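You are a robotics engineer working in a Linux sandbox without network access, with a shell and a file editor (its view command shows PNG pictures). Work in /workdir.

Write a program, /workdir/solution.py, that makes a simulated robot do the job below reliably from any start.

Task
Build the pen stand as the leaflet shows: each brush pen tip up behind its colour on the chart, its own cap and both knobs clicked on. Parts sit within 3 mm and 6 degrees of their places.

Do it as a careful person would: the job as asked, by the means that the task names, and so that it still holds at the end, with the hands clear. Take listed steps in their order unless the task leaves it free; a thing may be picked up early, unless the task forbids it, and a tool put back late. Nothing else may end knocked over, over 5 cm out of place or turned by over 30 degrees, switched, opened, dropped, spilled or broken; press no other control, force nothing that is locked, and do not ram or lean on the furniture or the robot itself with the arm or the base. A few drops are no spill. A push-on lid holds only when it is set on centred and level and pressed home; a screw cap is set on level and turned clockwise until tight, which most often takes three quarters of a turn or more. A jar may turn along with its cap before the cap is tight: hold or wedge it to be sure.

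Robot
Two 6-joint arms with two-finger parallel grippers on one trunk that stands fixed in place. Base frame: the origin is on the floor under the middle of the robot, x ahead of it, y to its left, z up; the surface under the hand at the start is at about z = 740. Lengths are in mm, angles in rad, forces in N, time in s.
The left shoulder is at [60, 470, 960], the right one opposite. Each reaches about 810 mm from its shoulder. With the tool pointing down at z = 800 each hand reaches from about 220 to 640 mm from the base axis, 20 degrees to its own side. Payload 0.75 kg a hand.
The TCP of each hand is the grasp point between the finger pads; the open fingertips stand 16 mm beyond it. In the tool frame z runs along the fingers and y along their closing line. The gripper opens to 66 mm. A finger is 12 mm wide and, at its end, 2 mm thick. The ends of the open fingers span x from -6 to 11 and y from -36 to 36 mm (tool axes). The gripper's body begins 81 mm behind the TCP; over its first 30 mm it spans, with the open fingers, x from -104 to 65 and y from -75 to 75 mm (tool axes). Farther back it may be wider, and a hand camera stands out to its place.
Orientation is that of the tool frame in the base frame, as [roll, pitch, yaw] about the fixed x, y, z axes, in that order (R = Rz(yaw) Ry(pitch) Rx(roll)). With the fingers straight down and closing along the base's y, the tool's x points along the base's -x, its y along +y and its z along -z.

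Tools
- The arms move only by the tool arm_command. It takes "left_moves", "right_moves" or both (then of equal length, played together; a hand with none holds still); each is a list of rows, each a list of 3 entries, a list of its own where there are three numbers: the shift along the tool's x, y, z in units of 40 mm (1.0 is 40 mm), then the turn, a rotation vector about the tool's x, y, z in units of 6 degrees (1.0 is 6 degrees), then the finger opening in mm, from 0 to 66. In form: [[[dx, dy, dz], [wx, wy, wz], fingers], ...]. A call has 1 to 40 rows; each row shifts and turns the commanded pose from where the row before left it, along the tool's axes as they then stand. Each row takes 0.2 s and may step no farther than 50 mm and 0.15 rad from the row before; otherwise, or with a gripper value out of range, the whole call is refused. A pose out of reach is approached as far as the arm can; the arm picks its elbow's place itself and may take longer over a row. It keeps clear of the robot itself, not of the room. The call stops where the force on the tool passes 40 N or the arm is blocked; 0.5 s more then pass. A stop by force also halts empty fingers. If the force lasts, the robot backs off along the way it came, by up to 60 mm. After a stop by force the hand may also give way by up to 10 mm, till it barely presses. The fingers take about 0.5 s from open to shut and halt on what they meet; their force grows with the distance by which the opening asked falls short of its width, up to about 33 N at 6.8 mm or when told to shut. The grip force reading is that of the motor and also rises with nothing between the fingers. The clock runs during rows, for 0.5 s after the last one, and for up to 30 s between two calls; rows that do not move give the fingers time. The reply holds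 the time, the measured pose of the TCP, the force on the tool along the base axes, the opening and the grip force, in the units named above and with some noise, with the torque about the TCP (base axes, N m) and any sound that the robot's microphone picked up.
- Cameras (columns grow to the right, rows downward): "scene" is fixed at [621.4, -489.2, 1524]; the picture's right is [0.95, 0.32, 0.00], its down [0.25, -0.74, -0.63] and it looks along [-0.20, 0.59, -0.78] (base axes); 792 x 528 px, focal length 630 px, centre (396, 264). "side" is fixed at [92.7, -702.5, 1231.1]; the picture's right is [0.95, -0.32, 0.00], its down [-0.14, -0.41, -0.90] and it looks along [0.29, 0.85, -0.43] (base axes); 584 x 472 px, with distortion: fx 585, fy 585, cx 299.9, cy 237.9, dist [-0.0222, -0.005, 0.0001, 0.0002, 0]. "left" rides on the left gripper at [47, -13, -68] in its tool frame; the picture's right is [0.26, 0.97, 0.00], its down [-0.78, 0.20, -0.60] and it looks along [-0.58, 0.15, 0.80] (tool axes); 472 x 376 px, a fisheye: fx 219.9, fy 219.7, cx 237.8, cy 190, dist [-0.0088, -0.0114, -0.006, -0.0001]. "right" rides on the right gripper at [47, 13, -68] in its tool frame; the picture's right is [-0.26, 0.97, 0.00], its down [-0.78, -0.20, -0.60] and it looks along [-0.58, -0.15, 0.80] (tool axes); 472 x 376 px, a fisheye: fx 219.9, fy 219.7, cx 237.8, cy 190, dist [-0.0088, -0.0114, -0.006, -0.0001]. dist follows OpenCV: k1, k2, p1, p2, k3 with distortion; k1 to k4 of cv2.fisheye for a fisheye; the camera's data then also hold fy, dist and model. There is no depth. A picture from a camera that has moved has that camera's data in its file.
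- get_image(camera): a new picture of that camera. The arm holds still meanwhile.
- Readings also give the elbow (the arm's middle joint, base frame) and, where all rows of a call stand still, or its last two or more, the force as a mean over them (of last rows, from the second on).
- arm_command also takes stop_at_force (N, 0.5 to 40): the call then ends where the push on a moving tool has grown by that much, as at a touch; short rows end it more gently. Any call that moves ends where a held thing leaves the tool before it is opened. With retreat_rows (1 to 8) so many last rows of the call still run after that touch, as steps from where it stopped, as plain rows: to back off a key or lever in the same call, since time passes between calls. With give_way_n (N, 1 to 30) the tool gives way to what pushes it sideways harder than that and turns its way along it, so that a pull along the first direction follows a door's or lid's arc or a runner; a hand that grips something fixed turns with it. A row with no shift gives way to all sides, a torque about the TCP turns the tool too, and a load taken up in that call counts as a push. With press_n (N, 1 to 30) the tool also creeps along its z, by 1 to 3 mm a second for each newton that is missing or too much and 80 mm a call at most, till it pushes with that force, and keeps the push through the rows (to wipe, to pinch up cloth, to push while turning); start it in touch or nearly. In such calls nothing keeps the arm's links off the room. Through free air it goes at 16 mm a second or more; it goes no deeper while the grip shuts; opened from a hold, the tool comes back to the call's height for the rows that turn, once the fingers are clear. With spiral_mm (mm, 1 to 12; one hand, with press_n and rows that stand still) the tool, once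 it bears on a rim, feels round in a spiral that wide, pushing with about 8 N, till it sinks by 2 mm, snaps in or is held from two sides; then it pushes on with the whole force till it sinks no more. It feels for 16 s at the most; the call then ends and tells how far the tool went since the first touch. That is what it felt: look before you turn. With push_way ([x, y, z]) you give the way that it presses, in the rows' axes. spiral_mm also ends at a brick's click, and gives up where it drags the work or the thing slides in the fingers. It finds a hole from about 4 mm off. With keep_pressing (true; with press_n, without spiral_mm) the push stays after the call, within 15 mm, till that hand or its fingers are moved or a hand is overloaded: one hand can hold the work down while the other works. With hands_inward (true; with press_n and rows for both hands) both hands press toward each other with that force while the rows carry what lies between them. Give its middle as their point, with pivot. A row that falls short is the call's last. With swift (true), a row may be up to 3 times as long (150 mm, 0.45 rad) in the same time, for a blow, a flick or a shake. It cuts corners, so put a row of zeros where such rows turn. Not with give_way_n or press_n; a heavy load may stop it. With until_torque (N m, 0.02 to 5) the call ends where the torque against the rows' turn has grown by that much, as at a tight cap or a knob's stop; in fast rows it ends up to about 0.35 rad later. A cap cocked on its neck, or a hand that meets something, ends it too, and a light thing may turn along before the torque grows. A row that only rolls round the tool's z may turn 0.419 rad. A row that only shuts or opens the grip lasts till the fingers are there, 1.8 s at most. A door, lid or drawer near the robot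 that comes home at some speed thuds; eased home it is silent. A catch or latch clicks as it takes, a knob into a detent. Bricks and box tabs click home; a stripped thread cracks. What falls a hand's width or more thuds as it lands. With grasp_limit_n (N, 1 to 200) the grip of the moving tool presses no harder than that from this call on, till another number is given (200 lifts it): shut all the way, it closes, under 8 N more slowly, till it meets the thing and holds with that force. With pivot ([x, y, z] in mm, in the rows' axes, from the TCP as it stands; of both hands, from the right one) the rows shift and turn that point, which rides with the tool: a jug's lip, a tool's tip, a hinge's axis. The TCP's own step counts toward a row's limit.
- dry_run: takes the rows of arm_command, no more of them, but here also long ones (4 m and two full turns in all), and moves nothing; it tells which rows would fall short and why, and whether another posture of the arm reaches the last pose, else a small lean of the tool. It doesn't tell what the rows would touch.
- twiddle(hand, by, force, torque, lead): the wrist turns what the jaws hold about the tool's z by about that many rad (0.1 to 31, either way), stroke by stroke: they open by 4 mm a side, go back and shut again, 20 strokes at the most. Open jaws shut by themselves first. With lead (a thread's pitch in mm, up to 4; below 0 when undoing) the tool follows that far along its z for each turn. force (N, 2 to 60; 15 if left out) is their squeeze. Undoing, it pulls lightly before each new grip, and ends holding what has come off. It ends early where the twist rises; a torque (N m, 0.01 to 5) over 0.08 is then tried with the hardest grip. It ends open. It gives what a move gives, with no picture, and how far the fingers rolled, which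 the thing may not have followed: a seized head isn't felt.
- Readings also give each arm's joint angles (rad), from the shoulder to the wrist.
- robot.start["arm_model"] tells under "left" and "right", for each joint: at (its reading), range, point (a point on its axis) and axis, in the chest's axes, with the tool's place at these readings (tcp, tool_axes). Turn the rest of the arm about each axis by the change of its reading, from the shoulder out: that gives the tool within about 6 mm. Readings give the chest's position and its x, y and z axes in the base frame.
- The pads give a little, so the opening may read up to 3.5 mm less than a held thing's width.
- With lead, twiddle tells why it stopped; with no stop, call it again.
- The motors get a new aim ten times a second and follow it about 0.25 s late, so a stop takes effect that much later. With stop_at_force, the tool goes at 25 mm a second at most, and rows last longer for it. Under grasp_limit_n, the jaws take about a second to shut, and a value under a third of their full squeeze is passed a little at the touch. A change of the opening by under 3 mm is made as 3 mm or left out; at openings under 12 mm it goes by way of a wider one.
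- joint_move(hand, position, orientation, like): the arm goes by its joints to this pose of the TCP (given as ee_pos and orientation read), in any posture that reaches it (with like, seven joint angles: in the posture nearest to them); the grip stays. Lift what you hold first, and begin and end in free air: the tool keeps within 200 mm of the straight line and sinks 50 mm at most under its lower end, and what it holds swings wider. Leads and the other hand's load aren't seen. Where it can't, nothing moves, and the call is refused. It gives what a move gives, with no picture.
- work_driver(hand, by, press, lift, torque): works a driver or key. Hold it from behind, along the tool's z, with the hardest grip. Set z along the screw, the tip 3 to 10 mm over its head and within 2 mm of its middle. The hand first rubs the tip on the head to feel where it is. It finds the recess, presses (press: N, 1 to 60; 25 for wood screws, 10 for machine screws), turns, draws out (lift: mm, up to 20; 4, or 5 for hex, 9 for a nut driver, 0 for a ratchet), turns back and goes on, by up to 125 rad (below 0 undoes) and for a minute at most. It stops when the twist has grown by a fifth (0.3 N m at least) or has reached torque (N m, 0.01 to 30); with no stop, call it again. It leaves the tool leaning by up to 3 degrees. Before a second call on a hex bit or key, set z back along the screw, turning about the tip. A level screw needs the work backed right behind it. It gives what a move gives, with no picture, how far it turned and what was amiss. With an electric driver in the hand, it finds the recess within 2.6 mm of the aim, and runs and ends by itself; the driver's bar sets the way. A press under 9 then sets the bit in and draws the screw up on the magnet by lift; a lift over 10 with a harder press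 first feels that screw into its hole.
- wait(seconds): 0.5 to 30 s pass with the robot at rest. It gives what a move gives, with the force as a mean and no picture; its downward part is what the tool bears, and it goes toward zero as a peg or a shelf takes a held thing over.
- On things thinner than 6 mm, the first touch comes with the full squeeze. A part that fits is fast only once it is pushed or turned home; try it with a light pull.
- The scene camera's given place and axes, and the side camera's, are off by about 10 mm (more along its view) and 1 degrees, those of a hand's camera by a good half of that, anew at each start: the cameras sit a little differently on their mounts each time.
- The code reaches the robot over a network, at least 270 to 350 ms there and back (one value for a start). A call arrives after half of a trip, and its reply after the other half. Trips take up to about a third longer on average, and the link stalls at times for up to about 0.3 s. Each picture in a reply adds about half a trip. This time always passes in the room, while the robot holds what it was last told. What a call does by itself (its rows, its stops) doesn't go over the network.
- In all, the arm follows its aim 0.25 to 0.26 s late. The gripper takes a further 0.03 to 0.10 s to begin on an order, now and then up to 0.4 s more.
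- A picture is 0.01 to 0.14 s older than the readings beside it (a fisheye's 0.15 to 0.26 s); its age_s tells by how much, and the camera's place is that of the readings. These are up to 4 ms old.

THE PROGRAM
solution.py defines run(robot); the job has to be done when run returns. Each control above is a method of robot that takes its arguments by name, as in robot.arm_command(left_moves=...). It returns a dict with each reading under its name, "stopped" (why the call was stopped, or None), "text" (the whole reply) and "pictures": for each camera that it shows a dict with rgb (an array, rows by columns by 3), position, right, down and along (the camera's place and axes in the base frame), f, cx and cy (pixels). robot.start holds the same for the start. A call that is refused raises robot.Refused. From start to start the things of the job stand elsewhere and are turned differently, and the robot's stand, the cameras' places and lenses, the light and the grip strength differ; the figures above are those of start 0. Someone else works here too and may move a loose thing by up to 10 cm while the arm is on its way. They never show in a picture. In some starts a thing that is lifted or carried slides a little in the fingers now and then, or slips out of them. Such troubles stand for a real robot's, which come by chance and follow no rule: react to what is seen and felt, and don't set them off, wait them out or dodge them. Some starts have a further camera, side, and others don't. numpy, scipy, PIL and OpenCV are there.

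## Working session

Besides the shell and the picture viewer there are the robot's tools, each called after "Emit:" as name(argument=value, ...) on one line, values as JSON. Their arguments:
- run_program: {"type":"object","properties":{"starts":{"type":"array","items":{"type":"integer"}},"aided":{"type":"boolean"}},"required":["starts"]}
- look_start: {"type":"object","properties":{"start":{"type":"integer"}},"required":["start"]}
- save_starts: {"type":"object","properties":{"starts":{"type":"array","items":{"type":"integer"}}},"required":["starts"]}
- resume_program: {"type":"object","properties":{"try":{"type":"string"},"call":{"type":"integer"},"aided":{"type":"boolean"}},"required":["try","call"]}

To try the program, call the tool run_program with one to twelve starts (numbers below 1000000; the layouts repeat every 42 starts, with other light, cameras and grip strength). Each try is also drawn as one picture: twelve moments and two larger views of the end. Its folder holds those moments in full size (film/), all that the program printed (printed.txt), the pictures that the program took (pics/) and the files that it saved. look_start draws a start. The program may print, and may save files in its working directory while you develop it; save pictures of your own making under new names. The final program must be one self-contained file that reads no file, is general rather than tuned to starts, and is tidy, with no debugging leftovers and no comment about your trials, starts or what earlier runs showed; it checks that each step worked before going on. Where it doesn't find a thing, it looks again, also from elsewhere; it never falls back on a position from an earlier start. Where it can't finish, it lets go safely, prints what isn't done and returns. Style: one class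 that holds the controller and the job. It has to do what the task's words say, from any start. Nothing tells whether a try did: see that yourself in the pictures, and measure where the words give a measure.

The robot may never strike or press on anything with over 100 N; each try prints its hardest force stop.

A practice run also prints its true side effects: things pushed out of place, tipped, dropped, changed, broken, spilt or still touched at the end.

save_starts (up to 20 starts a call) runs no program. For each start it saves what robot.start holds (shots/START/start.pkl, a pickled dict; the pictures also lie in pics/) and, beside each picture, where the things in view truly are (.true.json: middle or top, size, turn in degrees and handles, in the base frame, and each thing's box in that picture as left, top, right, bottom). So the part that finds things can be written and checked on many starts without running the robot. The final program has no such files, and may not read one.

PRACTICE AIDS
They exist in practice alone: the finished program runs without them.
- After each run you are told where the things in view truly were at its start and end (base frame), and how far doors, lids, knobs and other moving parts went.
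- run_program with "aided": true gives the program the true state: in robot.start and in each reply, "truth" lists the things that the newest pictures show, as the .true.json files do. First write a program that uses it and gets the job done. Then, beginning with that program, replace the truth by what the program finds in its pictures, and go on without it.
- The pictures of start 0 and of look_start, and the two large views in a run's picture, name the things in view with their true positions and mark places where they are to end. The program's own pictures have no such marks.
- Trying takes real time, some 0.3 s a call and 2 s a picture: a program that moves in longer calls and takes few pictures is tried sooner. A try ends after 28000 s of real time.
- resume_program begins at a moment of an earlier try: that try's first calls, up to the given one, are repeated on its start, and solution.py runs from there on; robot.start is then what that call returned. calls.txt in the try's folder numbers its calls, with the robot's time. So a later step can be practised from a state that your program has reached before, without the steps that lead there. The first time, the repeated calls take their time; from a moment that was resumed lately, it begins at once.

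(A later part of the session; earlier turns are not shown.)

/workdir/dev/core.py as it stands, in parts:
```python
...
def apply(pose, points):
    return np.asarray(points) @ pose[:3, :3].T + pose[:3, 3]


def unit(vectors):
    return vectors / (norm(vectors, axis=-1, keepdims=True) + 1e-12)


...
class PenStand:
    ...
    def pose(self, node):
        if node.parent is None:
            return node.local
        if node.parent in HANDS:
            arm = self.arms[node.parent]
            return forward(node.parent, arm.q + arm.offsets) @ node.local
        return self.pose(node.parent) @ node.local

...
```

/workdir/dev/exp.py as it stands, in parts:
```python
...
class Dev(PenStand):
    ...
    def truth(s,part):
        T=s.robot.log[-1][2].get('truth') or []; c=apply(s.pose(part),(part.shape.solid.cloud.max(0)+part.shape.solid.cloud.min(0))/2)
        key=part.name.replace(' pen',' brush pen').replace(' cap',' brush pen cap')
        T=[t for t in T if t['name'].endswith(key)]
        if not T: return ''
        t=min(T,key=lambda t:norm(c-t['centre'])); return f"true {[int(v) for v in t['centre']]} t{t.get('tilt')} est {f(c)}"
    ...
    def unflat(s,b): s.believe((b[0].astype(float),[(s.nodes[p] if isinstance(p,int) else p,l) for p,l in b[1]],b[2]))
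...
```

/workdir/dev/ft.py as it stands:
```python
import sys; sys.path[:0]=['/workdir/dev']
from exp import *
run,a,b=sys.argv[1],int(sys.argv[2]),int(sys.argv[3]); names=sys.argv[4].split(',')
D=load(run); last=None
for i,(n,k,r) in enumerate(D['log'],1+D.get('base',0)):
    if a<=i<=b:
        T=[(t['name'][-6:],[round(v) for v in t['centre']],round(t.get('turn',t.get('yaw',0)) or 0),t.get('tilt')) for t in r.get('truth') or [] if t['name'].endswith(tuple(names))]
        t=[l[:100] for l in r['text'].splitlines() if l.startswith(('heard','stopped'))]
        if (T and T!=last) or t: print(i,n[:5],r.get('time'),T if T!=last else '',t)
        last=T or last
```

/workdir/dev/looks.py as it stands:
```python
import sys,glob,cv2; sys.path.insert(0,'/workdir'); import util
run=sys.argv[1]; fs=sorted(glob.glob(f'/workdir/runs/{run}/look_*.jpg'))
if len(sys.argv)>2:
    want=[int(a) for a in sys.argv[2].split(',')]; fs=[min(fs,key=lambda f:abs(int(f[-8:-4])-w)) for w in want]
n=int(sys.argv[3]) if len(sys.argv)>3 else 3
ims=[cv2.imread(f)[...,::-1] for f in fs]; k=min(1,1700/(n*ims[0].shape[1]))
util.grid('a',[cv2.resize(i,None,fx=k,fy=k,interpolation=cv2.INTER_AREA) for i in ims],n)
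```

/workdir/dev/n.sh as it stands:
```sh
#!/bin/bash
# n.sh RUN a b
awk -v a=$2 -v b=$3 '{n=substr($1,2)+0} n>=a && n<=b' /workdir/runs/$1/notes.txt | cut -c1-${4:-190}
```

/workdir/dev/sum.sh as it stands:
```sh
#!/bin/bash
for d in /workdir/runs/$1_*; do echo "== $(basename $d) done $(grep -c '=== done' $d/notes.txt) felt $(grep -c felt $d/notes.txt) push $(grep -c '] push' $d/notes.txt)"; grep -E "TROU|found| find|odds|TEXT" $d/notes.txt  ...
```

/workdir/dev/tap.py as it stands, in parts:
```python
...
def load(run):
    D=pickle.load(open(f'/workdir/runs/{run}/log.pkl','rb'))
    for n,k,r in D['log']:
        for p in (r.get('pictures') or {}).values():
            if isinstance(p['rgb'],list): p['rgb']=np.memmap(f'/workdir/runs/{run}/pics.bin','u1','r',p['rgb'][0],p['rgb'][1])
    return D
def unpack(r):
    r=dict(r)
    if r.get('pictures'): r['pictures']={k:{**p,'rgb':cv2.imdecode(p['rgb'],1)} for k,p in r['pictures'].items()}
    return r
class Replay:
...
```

```bash
cd /workdir && bash dev/n.sh 033_start3 110 150 150; echo ...; bash dev/n.sh 033_start3 195 246 150 | grep -v " down "
```

```text
[110]  track r [0.84, 0.77, 0.7, 0.62] [-1.0 -0.2 0.6 -0.3 0.0 0.0] doubt 2.30 w 16.60 true [407, -458, 819] t0 est [415.6 -458.9 818.3]
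[110] plan pillar put GOAL right grip 15.01 [0.8 -0.0 32.7] lean 15.32 q [40.0 48.0 70.0 2.0 47.0 -4.0] gape 16 cost 1.00
[112]  track r f0.99 [0.88, 0.84] [-0.9 -0.2 0.5 -0.3 0.1 -0.0] doubt 0.51 w 16.60 true [491, -89, 823] t1 est [496.3 -88.9 823.9]
[114]  track r f0.90 [0.9] [-1.0 -0.2 0.4 -0.3 0.3 -0.0] doubt 0.48 w 16.60 true [493, -93, 807] t0 est [498.1 -92.7 807.5]
[116]   above [-0.1 0.5 -0.8 0.2 0.0 -0.2] F [-0.3 0.0 -0.9]
[117]   down [0.9 1.6 13.0 0.2 -0.4 0.2] F [-6.1 -4.0 3.1]
[118]   down [1.3 1.9 13.1 0.2 -0.4 0.2] F [-1.6 0.3 6.3]
[119]    TEXT ['the right tool went since the first touch: [0.4, 0.4, -4.1]']
[121]  track r f0.99 [0.81, 0.74, 0.67] [-0.6 -0.2 4.6 -0.1 -1.2 0.0] doubt 0.62 w 16.60 true [495, -91, 800] t2 est [500.6 -90.6 800.6]
[121]   felt [1.7 2.3 12.9 1.2 -0.7 1.1] F [-2.0 -1.3 8.3]
[123]  track r f1.00 [0.74, 0.67, 0.61, 0.68] [-1.8 -0.1 4.5 0.1 0.9 0.0] doubt 0.58 w 16.60 true [494, -93, 800] t1 est [499.5 -92.5 800.5]
[127]   above [-0.3 -0.8 -0.7 -0.2 0.0 -0.1] F [-3.3 -3.2 -0.3]
[128]   down [-0.4 1.5 12.9 0.4 0.0 -0.1] F [-4.0 -2.7 7.6]
[129]   down [0.4 2.1 12.6 0.4 -0.1 -0.1] F [-5.2 -3.6 9.9]
[130]    TEXT ['the right tool went since the first touch: [0.3, 0.2, -2.9]']
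[132]  track r f0.94 [0.86, 0.8, 0.74, 0.65] [-0.9 -0.2 7.7 0.2 1.2 0.0] doubt 0.59 w 16.60 true [495, -90, 800] t1 est [501.0 -89.4 800.5]
[132]   felt [1.4 2.6 12.8 -0.2 0.4 -0.9] F [-0.4 -1.3 9.3]
[134]  track r f0.90 [0.85, 0.81, 0.71, 0.65] [-1.0 -0.2 7.8 0.1 1.1 0.0] doubt 0.57 w 16.60 true [494, -91, 800] t0 est [499.7 -90.9 801.0]
[137]   above [-0.8 -1.1 -3.1 -0.3 0.3 -0.1] F [5.8 4.4 -2.9]
[138]   down [-0.4 -0.7 7.7 -0.1 -0.1 0.2] F [0.0 0.6 3.5]
[139]   down [-0.2 0.0 3.9 0.2 0.1 -0.0] F [-5.3 -6.1 6.8]
[140]   down [-0.0 0.0 3.8 -0.1 -0.1 -0.1] F [-7.2 -6.2 11.5]
[141]    TEXT ['the right tool went since the first touch: [-1.7, 0.0, 0.2]']
[143]  track r f0.50 f0.69 [0.9] [-3.0 -0.2 8.1 -0.2 7.4 0.0] doubt 1.44 w 16.60 true [493, -92, 791] t4 est [498.6 -90.9 792.1]
[143]   felt [-2.8 -1.0 4.5 -4.0 3.2 -2.0] F [1.2 1.1 6.8]
[145]  track r f0.85 [0.86, 0.81, 0.75, 0.66] [-2.2 -0.3 8.1 -0.3 4.4 0.0] doubt 0.72 w 16.60 true [492, -92, 795] t2 est [498.1 -91.7 795.8]
[147]  track l f0.98 [0.78, 0.74, 0.67] [-2.2 -0.3 8.0 -0.3 4.4 0.0] doubt 0.52 w 16.60 true [492, -93, 796] t2 est [498.0 -91.4 797.6]
[148]   above [-1.8 -2.5 -6.0 -0.3 0.5 0.0] F [8.1 6.6 -3.9]
[149]   down [-1.0 -1.9 4.5 -0.2 0.4 0.0] F [-7.3 -6.5 7.0]
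[150]   down [-0.8 -1.8 4.3 -0.2 0.4 0.0] F [-12.0 -10.8 16.1]
...
[196]  track l f0.99 [0.86, 0.81, 0.73] [-3.4 -0.2 10.6 -0.5 8.7 0.0] doubt 0.78 w 16.60 true [478, -96, 798] t1 est [484.3 -95.4 798.9]
[203]   above [-0.2 -0.2 -0.2 -0.3 0.0 -0.2] F [5.0 2.6 -3.3]
[207]    TEXT ['the right tool went since the first touch: [-0.9, -0.4, 0.0]']
[209]  track r f0.45 f0.50 [0.87, 0.83, 0.76, 0.67] [-5.2 -0.3 11.8 -0.6 13.3 0.0] doubt 1.52 w 16.60 true [479, -96, 795] t2 est [484.4 -95.3 795.6]
[209]   felt [-3.0 -1.6 8.0 -2.7 3.0 -0.1] F [-1.2 -0.9 7.3]
[209] TROUBLE the pillar does not go in
[213]  track r f0.00 [0.72, 0.67] [-4.4 -0.2 11.8 -0.4 11.3 0.0] doubt 2.74 w 16.60 true [406, -460, 796] t4 est [414.3 -460.5 795.5]
[215]  track r f0.00 [0.71, 0.67, 0.6] [-4.3 -0.2 11.7 -0.4 11.1 0.0] doubt 2.72 w 16.60 true [404, -459, 781] t2 est [412.6 -460.1 780.6]
[219] plan pillar take  right grip 0.00 [2.5 0.0 33.0] lean 0.41 q [1.0 24.0 119.0 -0.0 38.0 2.0] gape 16 cost 0.73
[223]  look r pillar 0.97 0.98 true [406, -462, 776] t0 est [414.1 -463.0 775.6]
[229]  track r [0.85, 0.79, 0.73, 0.65] [-0.1 -0.3 0.4 -0.5 0.4 -0.0] doubt 4.06 w 16.60 true [405, -463, 821] t0 est [413.6 -463.6 820.1]
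[229] plan pillar put GOAL right grip 0.59 [2.4 0.0 32.7] lean 0.89 q [41.0 56.0 52.0 0.0 71.0 15.0] gape 16 cost 1.29
[231]  track r f0.99 [0.86, 0.81, 0.68] [-0.0 -0.4 0.3 -0.5 0.2 0.0] doubt 0.52 w 16.60 true [477, -96, 823] t1 est [482.1 -95.3 824.3]
[233]  track r f0.90 [0.79, 0.74, 0.64] [-0.1 -0.4 0.2 -0.5 0.3 0.0] doubt 0.50 w 16.60 true [476, -99, 805] t0 est [481.3 -98.4 806.6]
[238]   above [0.1 0.4 0.1 0.0 0.1 0.2] F [3.3 3.0 -2.0]
[246]  seated r pillar 1.00 0.85 False true [477, -97, 787] t0 est [482.9 -96.6 787.6]
[246] === done pillar 581
[246] plan deck take  right grip 27.00 [29.0 0.0 6.4] lean 26.79 q [41.0 42.0 92.0 -25.0 64.0 -43.0] gape 16 cost 0.94
```

```bash
cd /workdir && bash dev/n.sh 033_start3 349 436 165
```

```text
[349]  seated r knob 1.30 1.00 True true [477, -97, 821] t0 est [483.2 -96.6 820.7]
[349] === done knob 768
[349] plan chart take  left grip 0.00 [30.5 0.0 44.0] lean 18.40 q [35.0 63.0 38.0 -13.0 65.0 -45.0] gape 16 cost 11.57
[354]  look l chart 0.95 0.93 true [601, 168, 765] t0 est [605.4 169.1 766.2]
[358]  track l [] [-2.8 0.0 -0.2 0.0 0.6 0.0] doubt 3.59 w 1.90 true [606, 166, 805] t18 est [610.6 167.1 805.3]
[358] plan chart put GOAL left grip 0.56 [32.9 0.0 44.5] lean 17.41 q [34.0 63.0 32.0 17.0 79.0 118.0] gape 16 cost 19.00
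[360]  track l f1.00 d0.95 [] [-2.8 0.0 -0.2 0.0 0.6 0.0] doubt 4.31 w 1.90 true [526, 38, 839] t18 est [531.0 37.8 839.3]
[362]  track l f1.00 d0.92 [] [-2.8 0.0 -0.2 0.0 0.6 0.0] doubt 5.09 w 1.90 true [527, 37, 832] t19 est [531.5 36.8 832.4]
[364]  track r f0.98 d0.99 [0.81, 0.76, 0.69, 0.61] [-2.3 0.2 1.2 1.0 0.4 0.1] doubt 1.38 w 1.90 true [527, 37, 833] t19 est [532.3 37.5 834.4]
[370]   above [0.3 0.1 -0.5 0.1 -0.1 0.2] F [5.5 -3.3 -0.9]
[371]   down [-0.8 -0.5 2.6 -0.1 0.1 -0.3] F [-8.1 4.6 0.8]
[372]   down [0.0 0.1 -2.9 0.0 0.0 0.1] F [-4.6 1.7 0.1]
[373]   down [-1.5 2.3 0.0 -0.3 0.1 -0.6] F [10.2 -7.9 -2.3]
[377]  seated l chart 1.01 0.98 0.99 False true [522, 29, 777] t4 est [525.7 29.7 771.6]
[380]  seated l chart 0.57 0.55 0.49 False true [522, 29, 777] t4 est [526.1 29.9 771.6]
[383]  seated r chart 0.68 0.71 0.62 False true [522, 29, 777] t4 est [526.3 30.8 775.0]
[383] plan chart take  right grip 16.00 [-100.1 0.0 44.3] lean 13.85 q [37.0 61.0 39.0 13.0 74.0 -50.0] gape 6 cost 4.09
[387]  look r chart 0.79 0.69 true [522, 29, 777] t4 est [526.9 30.4 777.9]
[394]  track r [] [0.9 0.0 0.5 0.0 0.0 0.0] doubt 4.06 w 1.90 true [523, 26, 806] t5 est [527.6 28.7 807.2]
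[394] plan chart put GOAL right grip 16.03 [-101.0 0.0 43.8] lean 18.99 q [36.0 57.0 48.0 18.0 65.0 -55.0] gape 6 cost 3.75
[396]  track r f1.00 d0.76 [] [0.9 0.0 0.5 0.0 0.0 0.0] doubt 5.09 w 1.90 true [524, 30, 810] t3 est [529.6 33.0 810.3]
[398]  track r f1.00 d0.76 [] [0.9 0.0 0.5 0.0 0.0 0.0] doubt 6.00 w 1.90 true [525, 30, 805] t3 est [530.3 33.2 805.8]
[400]  track l f0.96 d1.00 [] [0.9 0.0 0.5 0.0 0.0 0.0] doubt 6.01 w 1.90 true [525, 30, 805] t3 est [529.9 33.4 805.6]
[407]   above [1.2 0.9 1.3 0.1 -0.1 -0.1] F [2.0 -0.2 -1.7]
[408]   down [0.4 0.3 7.3 0.0 -0.2 0.0] F [2.0 0.6 2.2]
[409]   down [0.1 0.7 4.2 0.0 -0.2 0.1] F [0.8 1.3 2.1]
[410]   down [-0.2 0.7 -0.8 0.0 -0.1 0.1] F [-0.3 0.0 1.8]
[411]   down [-1.8 -1.5 -1.2 0.4 -0.2 0.3] F [12.9 8.6 -3.8]
[415]  seated r chart 0.53 0.57 0.15 False true [522, 29, 770] t0 est [526.6 29.6 770.7]
[418]  seated r chart 0.68 0.68 0.54 False true [522, 29, 770] t0 est [527.2 30.1 770.7]
[421]  seated l chart 0.60 0.65 0.26 False true [522, 29, 770] t0 est [527.0 30.3 770.7]
[421] plan chart take  left grip 16.00 [100.1 -0.0 44.3] lean 17.27 q [30.0 59.0 45.0 18.0 75.0 -69.0] gape 6 cost 4.09
[425]  look l chart 0.91 0.91 true [522, 29, 770] t0 est [526.0 28.6 773.4]
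[431]  track l [] [-0.7 0.0 -1.4 0.0 -0.2 -0.0] doubt 4.09 w 2.20 true [517, 32, 773] t3 est [517.3 30.4 776.5]
[431] plan chart put GOAL left grip 16.24 [100.9 -0.0 45.3] lean 18.71 q [30.0 55.0 53.0 19.0 68.0 -72.0] gape 10 cost 3.26
[435] TROUBLE the left hand has met something
[436] plan chart put GOAL left grip 16.24 [100.9 -0.0 45.3] lean 18.71 q [30.0 55.0 53.0 19.0 68.0 -72.0] gape 10 cost 8.26
```

```bash
cd /workdir && python3 dev/looks.py 033_start3 383,415,418,421 2
```

```text
(no output)
```

View /workdir/v/a.png

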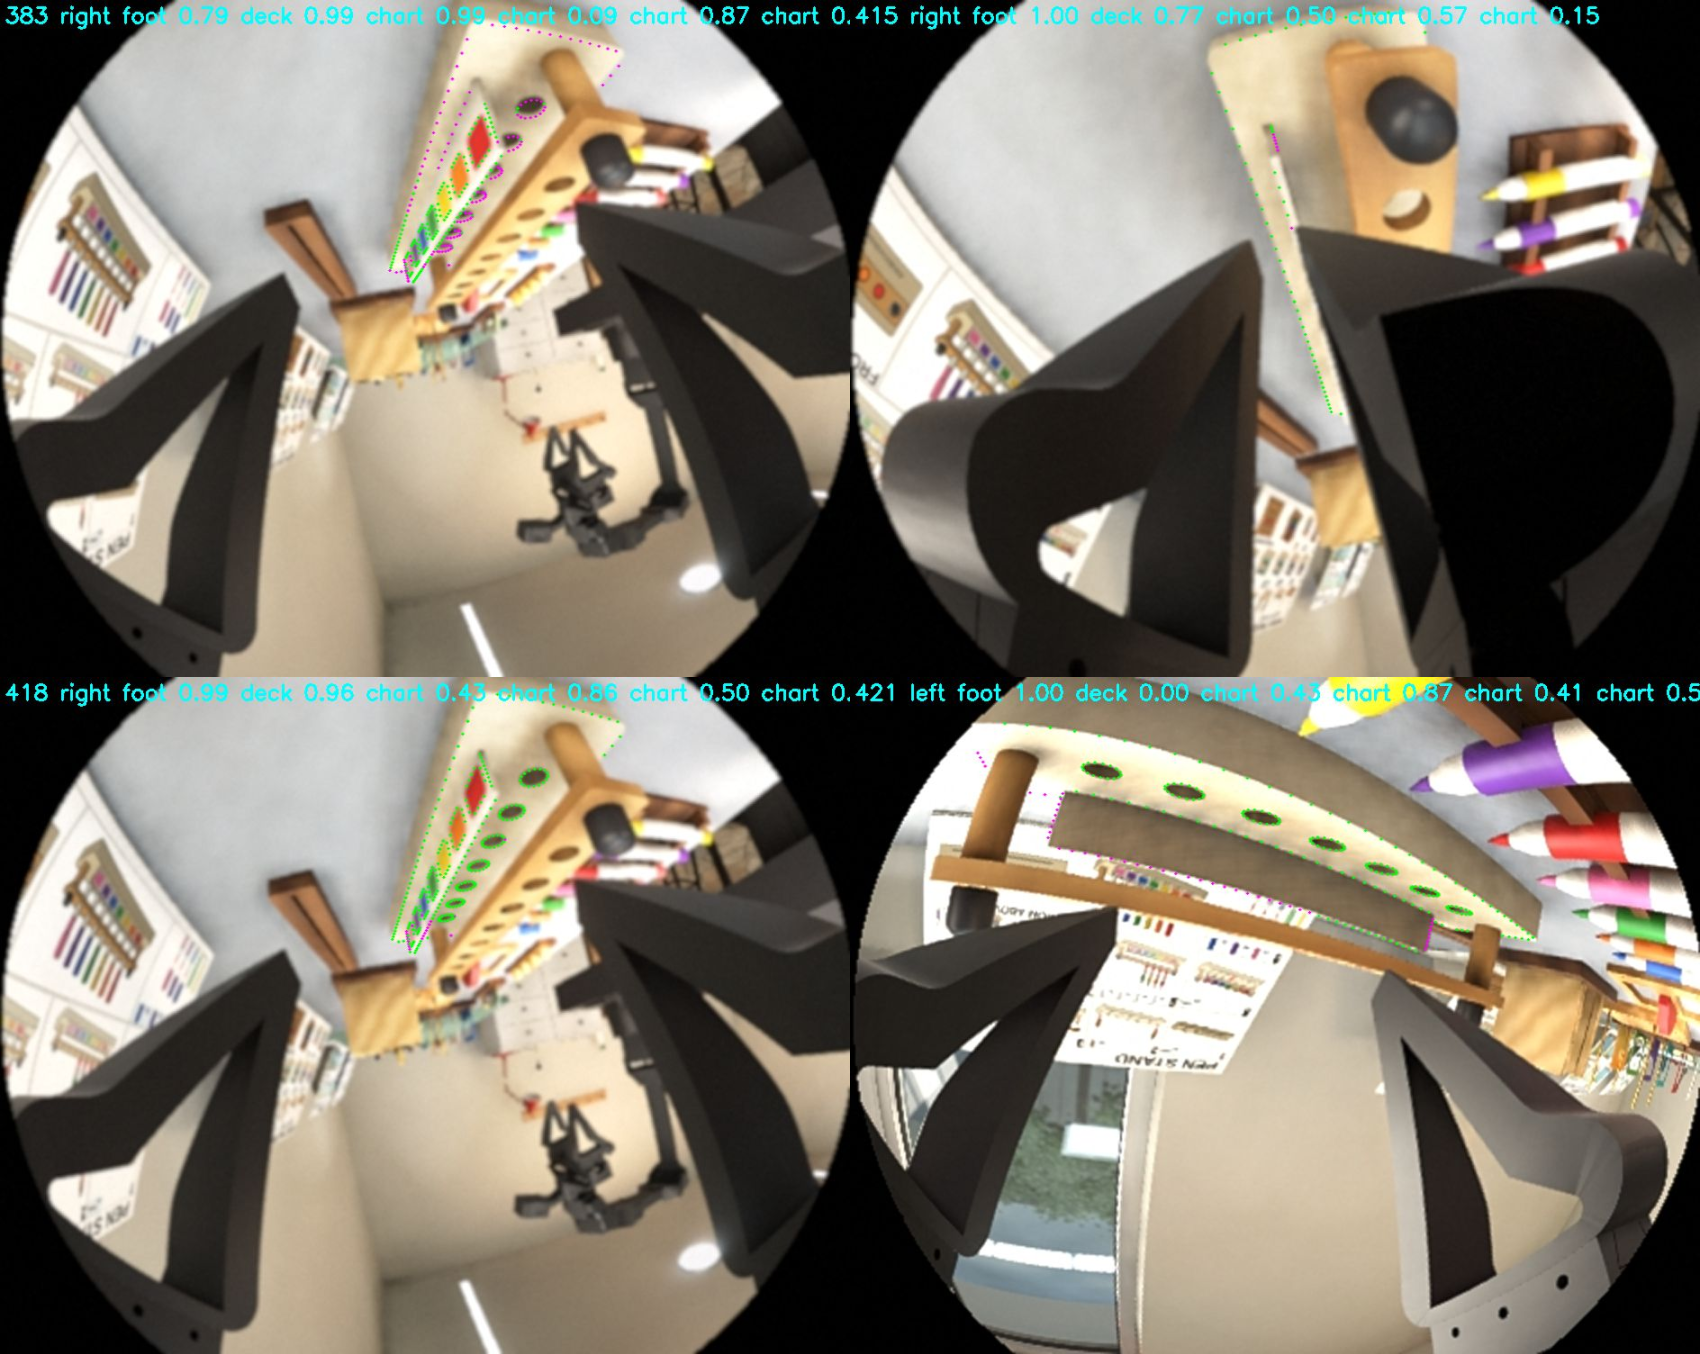

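```bash
cd /workdir && cat dev/tap.py | sed -n 1,60p; cat src/f_find.py | sed -n 80,133p; ls runs/033_start9/pics | head -70 | tail -30 | tr '\n' ' '
```

```text
import sys; sys.path[:0]=['/workdir','/workdir/dev']
import pickle, time, traceback
from dbg import *
import ctypes,resource
cv2.setNumThreads(1)
    L=ctypes.CDLL(l); (getattr(L,'scipy_openblas_set_num_threads64_',None) or L.scipy_openblas_set_num_threads)(1)
class Tap:
    def __init__(s,robot): s.robot=robot; s.start=robot.start; s.Refused=robot.Refused; s.log=[]; s.n=0; s.spent=0
    def __getattr__(s,name):
        def call(**kw):
            t=time.time(); r=getattr(s.robot,name)(**kw); s.n+=1; s.spent+=time.time()-t
            c=dict(r)
            if c.get('pictures'): c['pictures']={k:{**p,'rgb':s.store(p['rgb'])} for k,p in c['pictures'].items()}
            s.log.append((name,kw,c)); return r
        return call
    def store(s,rgb):
        b=cv2.imencode('.png',rgb)[1]
        with open('pics.bin','ab') as F: a=F.tell(); F.write(b.tobytes())
        return [a,len(b)]
    def dump(s,**more): pickle.dump(dict(start=s.start,log=s.log,**more),open('log.pkl','wb'))
def load(run):
    D=pickle.load(open(f'/workdir/runs/{run}/log.pkl','rb'))
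    for n,k,r in D['log']:
        for p in (r.get('pictures') or {}).values():
            if isinstance(p['rgb'],list): p['rgb']=np.memmap(f'/workdir/runs/{run}/pics.bin','u1','r',p['rgb'][0],p['rgb'][1])
    return D
def unpack(r):
    r=dict(r)
    if r.get('pictures'): r['pictures']={k:{**p,'rgb':cv2.imdecode(p['rgb'],1)} for k,p in r['pictures'].items()}
    return r
class Replay:
    class Refused(Exception): pass
    def __init__(s,D): s.start=D['start']; s.log=D['log']; s.n=0
    def __getattr__(s,name):
        def call(**kw):
            if s.n>=len(s.log): raise EOFError
            n,k,r=s.log[s.n]; s.n+=1
            assert n==name,(s.n,n,name)
            return unpack(r)
        return call
            for reach in (240, 200, 170, 170):
                q = self.vantage(hand, self.pose(self.foot)[:3, 3], [self.foot],
                                 lambda: np.linalg.slogdet(self.cov[at, at])[1],
                                 (reach, reach + 60), rolls=(-70, 0, 70))
                if q is not None:
                    self.travel(hand, q)
                    close.append(self.take_view(hand))
                    self.match(close[-1], self.foot, 0.8)
        # A second pass, starting near the answer, is free of the first one's rough guesses.
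        self.cov = unknown
        self.loosen(self.foot, spread((20, 20, 0.5), (0.2, 0.2, 4)))
        for view in close + views:
            self.rematch(view, self.foot, 0.8)
        return [self.prepare(view) for view in views]

    def verify(self, part, pose, views, unevenness):
        """Fits a part that rests near a pose to the nearest pictures. Gives how well they agree."""
        error = resting_error(part.shape, pose, 3 + unevenness / 2, 4 + unevenness, unevenness)
        self.assume(part, None, pose, error)
        shares = []
        for view in sorted(views, key=lambda view: norm(view.pose[:3, 3] - self.middle(part))):
            share = self.rematch(view, part, 0.6)
            shares += [] if share is None else [share]
            if len(shares) == (4 if max(shares, default=0) > 0.55 else 2):
                break
        return sum(sorted(shares)[-3:]) / (min(len(shares), 3) + 0.2)

    def find(self, part, views, near, roam=1500, unevenness=0.4):
        """Searches pictures for a part that lies or stands somewhere, likely near a place.

        Gives how convincing the best find is, or 0 if there is none.
        """
        part.parent = part.local = None
        others, before, results = gather(self.solids()), self.belief(), []
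        for score, pose in candidates(part.shape, views, near, roam)[:50]:
            if len(results) == 20 or any(0.95 + score / 2 < result[0] for result in results):
                break
            part.local = pose
            if distance([self.middle(part)], others)[0] > 2:
                score -= resemblance(part.shape, part.local, views)
                agreement = self.verify(part, pose, views, unevenness)
                score += resemblance(part.shape, part.local, views)
                score -= 0.3 * sum(norm(self.middle(part) - miss) < 15 for miss in part.misses)
                fits = agreement > 0.7 and distance([self.middle(part)], others)[0] > 2
                results.append((fits * (agreement + score / 2), self.belief()))
            self.believe(before)
        quality, belief = max([(0, before)] + results, key=lambda result: result[0])
        self.believe(belief)
        self.adopt(self.reading)
        self.results = results
        # The odds that a cap's open end is where it is thought to be: sure on a peg.
        part.odds = float(quality > 0 and part.local[2, 2] > 0.9 and part.local[2, 3] > TABLE + 5)
        return quality

047_left.json 047_left.png 050_left.json 050_left.png 053_left.json 053_left.png 056_left.json 056_left.png 059_left.json 059_left.png 061_left.json 061_left.png 063_left.json 063_left.png 067_right.json 067_right.png 069_right.json 069_right.png 072_right.json 072_right.png 076_left.json 076_left.png 078_left.json 078_left.png 083_left.json 083_left.png 086_left.json 086_left.png 088_left.json 088_left.png 
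```

```bash
cd /workdir && python3 - <<'E'
import sys; sys.path[:0]=['/workdir/dev']
from exp import *
import cv2
a=cv2.imread('shots/9/pics/000_scene.png'); print(a.shape)
T=util.truth(9); p=[t for t in T if t['name']=='pillar']; print(p)
b=cv2.imread('shots/9/pics/000_right.png')
cv2.imwrite('v/a.png',cv2.resize(a[300:528,60:460],None,fx=2.6,fy=2.6,interpolation=cv2.INTER_CUBIC))
E
```

```text
(528, 792, 3)
[{'name': 'pillar', 'centre': [651.0, 16.0, 776.0], 'size': [18.0, 18.0, 72.0], 'yaw': 105.0, 'tilt': 0, 'foot_top_z': [740.0, 811.0], 'box': [448, 221, 460, 257]}, {'name': 'pillar', 'centre': [539.0, -440.0, 749.0], 'size': [18.0, 18.0, 72.0], 'yaw': 154.0, 'tilt': 90, 'foot_top_z': [736.0, 761.0], 'box': [549, 456, 570, 513]}]
```

View /workdir/v/a.png

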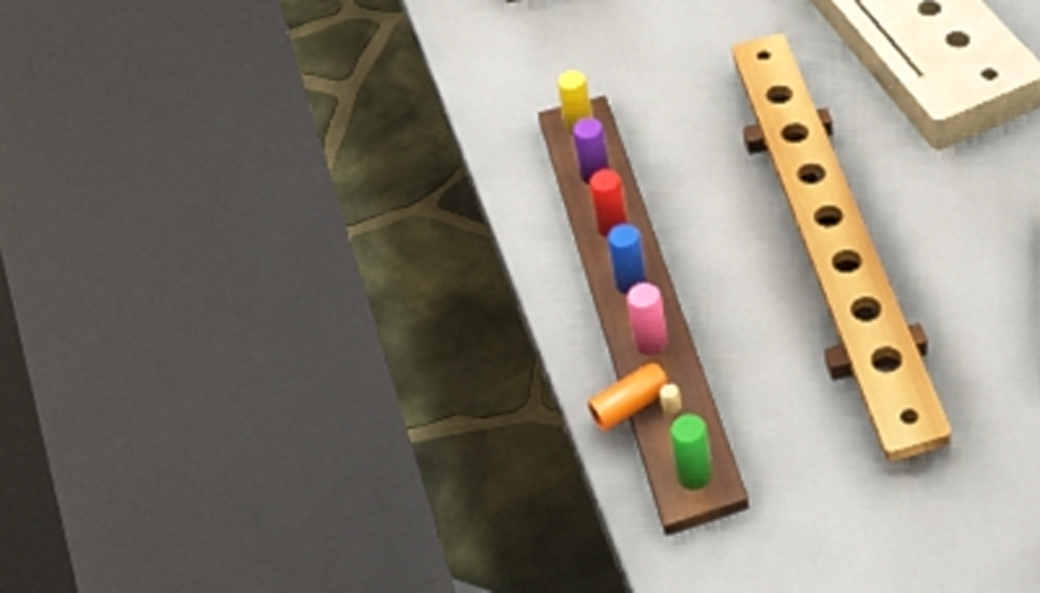

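```bash
cd /workdir && cat > /tmp/p9.py <<'E'
import sys; sys.path[:0]=['/workdir/dev']
from exp import *
a=cv2.imread('shots/9/pics/000_scene.png')
D=load('033_start9'); r=Replay(D); ps=Dev(r); ps.seen=[]; ps.shown=[]
best=[]
for n,hand,b,_ in D['seen']:
    ps.unflat(b); cam=ps.pose(ps.arms[hand].camera); p=apply(inv(cam),(539,-440,749)); best.append((norm(p)/max(unit(p)[2],.01)**1.5,n,hand))
best.sort(); ims=[]
for _,n,hand in best[:2]:
    im=unpack(D['log'][n-1][2])['pictures'][hand]['rgb'][...,::-1]; ims.append(cv2.resize(im,None,fx=1.2,fy=1.2))
c=cv2.resize(a[378:528,470:700],None,fx=3,fy=3,interpolation=cv2.INTER_CUBIC); c=cv2.resize(c,(c.shape[1]*ims[0].shape[0]//c.shape[0],ims[0].shape[0]))
cv2.imwrite('v/a.png',np.hstack([c,ims[0]]))
ps.unflat(D['belief']); print(ps.foot.local[:3,3].round(),[p.local[:3,2:].T.round(2) for p in ps.pillars if p.parent is None],[k.local[:3,3].round() for k in ps.knobs])
E
python3 /tmp/p9.py
```

```text
[517. -28. 764.] [array([[  -0.43,   -0.9 ,    0.  ],
       [ 558.94, -408.74,  749.06]])] [array([ 530., -281.,  756.]), array([ 502., -334.,  756.])]
```

View /workdir/v/a.png

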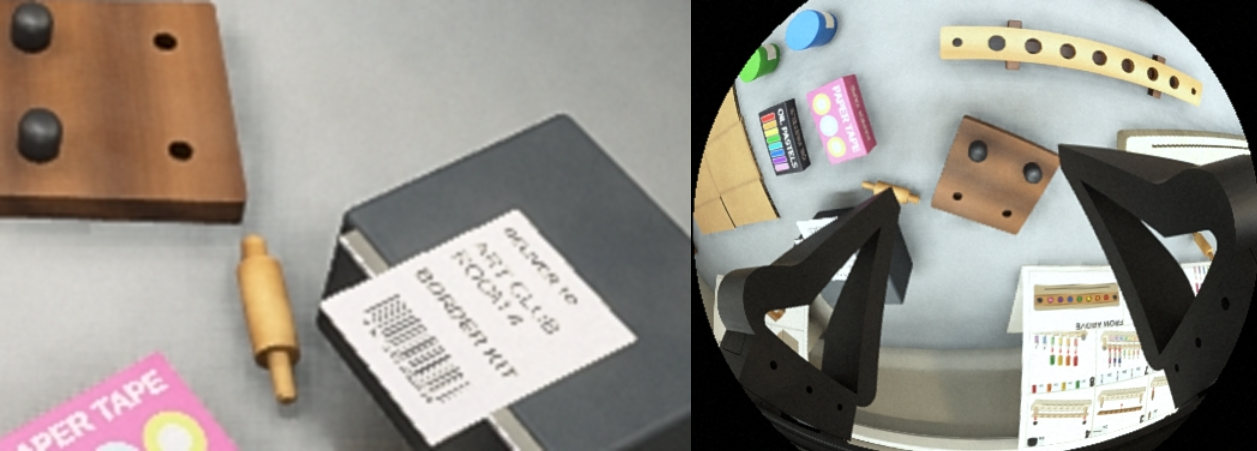

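```bash
cd /workdir && bash dev/n.sh 033_start2 60 76 170; bash dev/n.sh 033_start3 975 1062 150 | grep -v "track r f.*\[\]" | awk 'NR<=14 || NR>44' | cut -c1-135; bash dev/sum.sh 033 100 0
```

```text
[62]  look l pillar 0.96 0.93 true [556, 73, 776] t0 est [554.0 78.2 776.2]
[67]  track l [0.93] [-0.2 0.0 1.0 -0.4 0.4 -0.0] doubt 1.00 w 16.70 true [555, 73, 820] t1 est [552.9 78.0 821.4]
[67] plan pillar put GOAL left grip 27.41 [-2.4 -0.2 32.0] lean 27.33 q [41.0 38.0 94.0 -37.0 46.0 97.0] gape 16 cost 1.31
[69]  track l f1.00 [0.92] [-0.4 -0.0 1.1 -0.4 0.6 -0.0] doubt 0.52 w 16.70 true [486, 213, 823] t1 est [482.6 217.5 823.8]
[70]    TEXT ['stopped in row 3 (left hand): the held thing left the tool; the commanded pose is now the ']
[70] TROUBLE the left hand has met something
[975]   down [1.8 1.4 27.2 0.4 -1.6 0.6] F [-2.3 -2.3 13.0]
[977]   pushed [2.4 0.7 27.3 -0.4 -1.9 1.0] F [0.1 0.3 2.8]
[979]  track r f0.00 d0.00 [0.67, 0.63] [1.5 -0.1 0.1 -0.1 -2.7 -0.0] doubt 1.25 w 15.20 
[981]  track l f0.99 d0.96 [0.89] [0.3 -0.0 -0.0 0.1 0.1 0.0] doubt 0.85 w 15.20 
[982]   above [0.4 -0.6 -0.7 -0.5 -0.2 0.2] F [0.1 0.7 4.2]
[983]   down [3.4 3.4 27.9 0.8 -1.8 0.2] F [-0.9 -1.8 11.4]
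[984]    TEXT ['the right tool went since the first touch: [-3.2, -0.2, 0.3]']
[986]  track r f0.00 d0.00 [0.67, 0.62] [1.5 -0.0 0.1 0.1 -1.1 0.0] doubt 1.71 w 15.20 
[986]   felt [1.0 3.8 28.5 0.5 -2.3 0.6] F [0.0 0.2 5.6]
[988]  track r f0.00 d0.00 [0.67, 0.61] [1.8 -0.1 0.2 0.0 -1.4 -0.0] doubt 1.67 w 15.20 
[990]  track l f0.89 d0.91 [0.78, 0.7, 0.63] [0.7 -0.0 0.0 -0.0 -0.0 -0.0] doubt 0.92 w 15.20 
[993]   above [0.4 -0.4 -0.8 0.1 0.2 -0.0] F [2.9 6.7 -0.1]
[994]   down [0.2 3.0 28.2 0.4 -1.8 0.6] F [-0.9 -2.5 14.8]
[995]    TEXT ['the right tool went since the first touch: [1.0, -4.0, 0.2]']
[1042]   down [2.8 4.3 28.2 0.5 -1.7 0.5] F [-2.2 -2.8 14.6]
[1043]    TEXT ['the right tool went since the first touch: [-2.1, 1.9, 0.2]']
[1045]  track r f0.00 d0.00 [0.71, 0.68, 0.61] [1.3 -0.4 0.3 -0.6 -0.7 0.0] doubt 1.91 w 15.20 
[1045]   felt [1.0 5.5 28.0 -0.2 -1.7 -0.7] F [0.1 -1.0 5.1]
[1045] TROUBLE the green cap does not go in
[1048]  end l green cap 0.59 0.92
[1048] odds -13.66
[1048] plan green cap put  right grip 103.53 [-9.8 0.1 1.4] lean 13.53 q [54.0 45.0 80.0 13.0 63.0 49.0] gape 16 cost 1.03
[1051]  track r f0.86 d0.00 [0.79, 0.75, 0.67] [2.0 0.0 35.1 179.4 -0.0 -0.5] doubt 1.23 w 15.20 
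[1053]  track r f1.00 d0.00 [0.86, 0.82, 0.74, 0.64] [1.9 0.0 35.1 179.4 -0.0 -0.4] doubt 1.12 w 15.20 
[1054]   down [-1.1 -2.1 -0.3 -0.4 0.4 0.2] F [-1.3 -5.0 13.8]
[1055]   down [-0.9 -1.8 -0.3 -0.3 0.3 0.4] F [-5.4 -10.0 16.2]
[1058] plan green cap take  left grip 76.00 [-10.3 -0.0 24.0] lean 14.00 q [72.0 58.0 55.0 -15.0 64.0 79.0] gape 16 cost 2.15
== 033_start1 done 20 felt 2 push 0
== 033_start13 done 20 felt 3 push 1
== 033_start19 done 1 felt 2 push 0
== 033_start2 done 20 felt 1 push 0
== 033_start3 done 19 felt 16 push 0
== 033_start4 done 20 felt 3 push 0
== 033_start7 done 20 felt 1 push 2
== 033_start9 done 1 felt 2 push 0
```

```bash
cd /workdir && bash dev/n.sh 033_start2 77 100 150 | grep -E "find|plan|look"; grep -n -E "green cap|odds" runs/033_start3/notes.txt | cut -c1-170 | head -8; python3 - <<'E'
import sys; sys.path[:0]=['/workdir/dev']
from exp import *
import glob
for d in sorted(glob.glob('runs/033*/notes.txt'))+sorted(glob.glob('runs/027*/notes.txt')):
    print(d[5:16],[l.split('] ',1)[1].strip().replace(' end ','').replace(' cap','') for l in open(d) if '  end ' in l or '] odds' in l])
E
grep -n -A16 "def hollowness" src/c_pictures.py; python3 dev/ft.py 033_start2 68 80 pillar | cut -c1-150 | head -6
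```

```text
[78]  find pillar 3 1.22 true [508, 326, 753] t79 est [504.0 332.8 750.2] up 0.02
[78] plan pillar take  left grip 64.00 [-7.9 0.0 29.6] lean 24.66 q [16.0 55.0 65.0 3.0 85.0 5.0] gape 16 cost 1.40
[82]  look l pillar 0.89 0.85 true [508, 326, 753] t79 est [504.1 331.4 750.9]
[87] plan pillar put GOAL left grip 61.31 [-5.6 0.1 29.4] lean 61.30 q [12.0 42.0 110.0 99.0 53.0 -149.0] gape 16 cost 2.47
442:[952]  end r green cap 0.13 0.96
443:[955]  end r green cap 0.33 0.94
444:[955] odds -0.14
445:[955] plan green cap take  right grip 76.00 [-9.1 0.0 34.8] lean 14.28 q [10.0 25.0 120.0 5.0 49.0 11.0] gape 16 cost 0.95
446:[959]  look r green cap 0.83 0.83 
448:[966] odds 0.14
449:[966] plan green cap put GOAL right grip 76.06 [-9.5 0.1 34.9] lean 76.20 q [65.0 51.0 70.0 -96.0 54.0 119.0] gape 10 cost 2.85
505:[1045] TROUBLE the green cap does not go in
033_start1/ ['end l yellow 0.24 1.00', 'odds 1.28']
033_start13 ['end l orange 0.72 0.93', 'odds 1.4942498', 'end l pink 1.15 0.69', 'end r pink 1.14 1.00', 'odds 1.5072227']
033_start19 []
033_start2/ []
033_start3/ ['end r green 0.13 0.96', 'end r green 0.33 0.94', 'odds -0.14', 'odds 0.14', 'end l green 0.59 0.92', 'odds -13.66']
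033_start4/ ['end r orange 0.31 0.93', 'odds -0.15', 'end l orange 0.48 0.98', 'odds -1.88']
033_start7/ []
033_start9/ []
027_start0/ ['end r orange 0.76 1.00', 'odds 4.7100024', 'end r yellow 0.61 0.92', 'odds 5.5413876']
027_start15 ['end r red 0.69 1.00', 'odds 2.649187', 'end r orange 0.43 1.00', 'odds 2.76', 'end r pink 0.64 1.00', 'odds 4.696651']
027_start19 []
027_start24 ['end r yellow 0.37 0.25', 'end l yellow 0.21 0.49', 'end l yellow 0.71 0.45', 'odds 0.00', 'end r yellow 0.94 0.92', 'odds 6.022526', 'end l pink 0.66 0.03', 'end r pink 0.95 0.29', 'odds 0.00']
027_start3/ []
027_start35 ['end l orange 0.59 1.00', 'odds -1.5738035', 'end l yellow 0.40 0.94', 'odds 2.54', 'end l blue 0.55 0.88', 'odds 2.194518']
027_start4/ ['end r orange 0.31 1.00', 'odds 1.13', 'end r yellow 0.40 0.14', 'odds 0.00', 'end r yellow 0.39 0.11', 'odds 0.00']
027_start9/ ['end r orange 0.21 0.99', 'end r orange 0.22 0.88', 'odds 0.83', 'end l orange 0.11 1.00', 'odds 1.47']
185:def hollowness(view, face):
186-    """The logarithm of how much brighter the rim of a cap's end shows than its middle."""
187-    middle, rim = (sample(view.rgb, project(view, apply(face, ring(radius, 0, 24)))[None]).max(2)
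188-                   for radius in (2.5, 6.3))
189-    return np.log((np.median(rim) + 10) / (middle.mean() + 10))
190-
191-
192-# The part of the table that is searched.
193-CELL = 3.0
194-GRID = np.stack(np.meshgrid(np.arange(180, 820, CELL), np.arange(-560, 520, CELL), TABLE,
195-                            indexing="ij"), -1)[:, :, 0]
196-
197-
198-def candidates(shape, views, near, roam):
199-    """Resting poses in which a shape agrees with the colours in the views, best first."""
200-    levels, found = {}, []
201-    unlikely = (norm(GRID[..., :2] - near, axis=2) / roam) ** 2
68 arm_c 155.3 [('pillar', [486, 213, 823], 174, 1), ('pillar', [574, -270, 776], 28, 0)] []
70 arm_c 157.4 [('pillar', [510, 278, 754], 131, 80), ('pillar', [574, -270, 776], 28, 0)] ['stopped in row 3 (left hand): the held thing left the too
71 arm_c 159.3 [('pillar', [508, 326, 753], 81, 79), ('pillar', [574, -270, 776], 28, 0)] []
```

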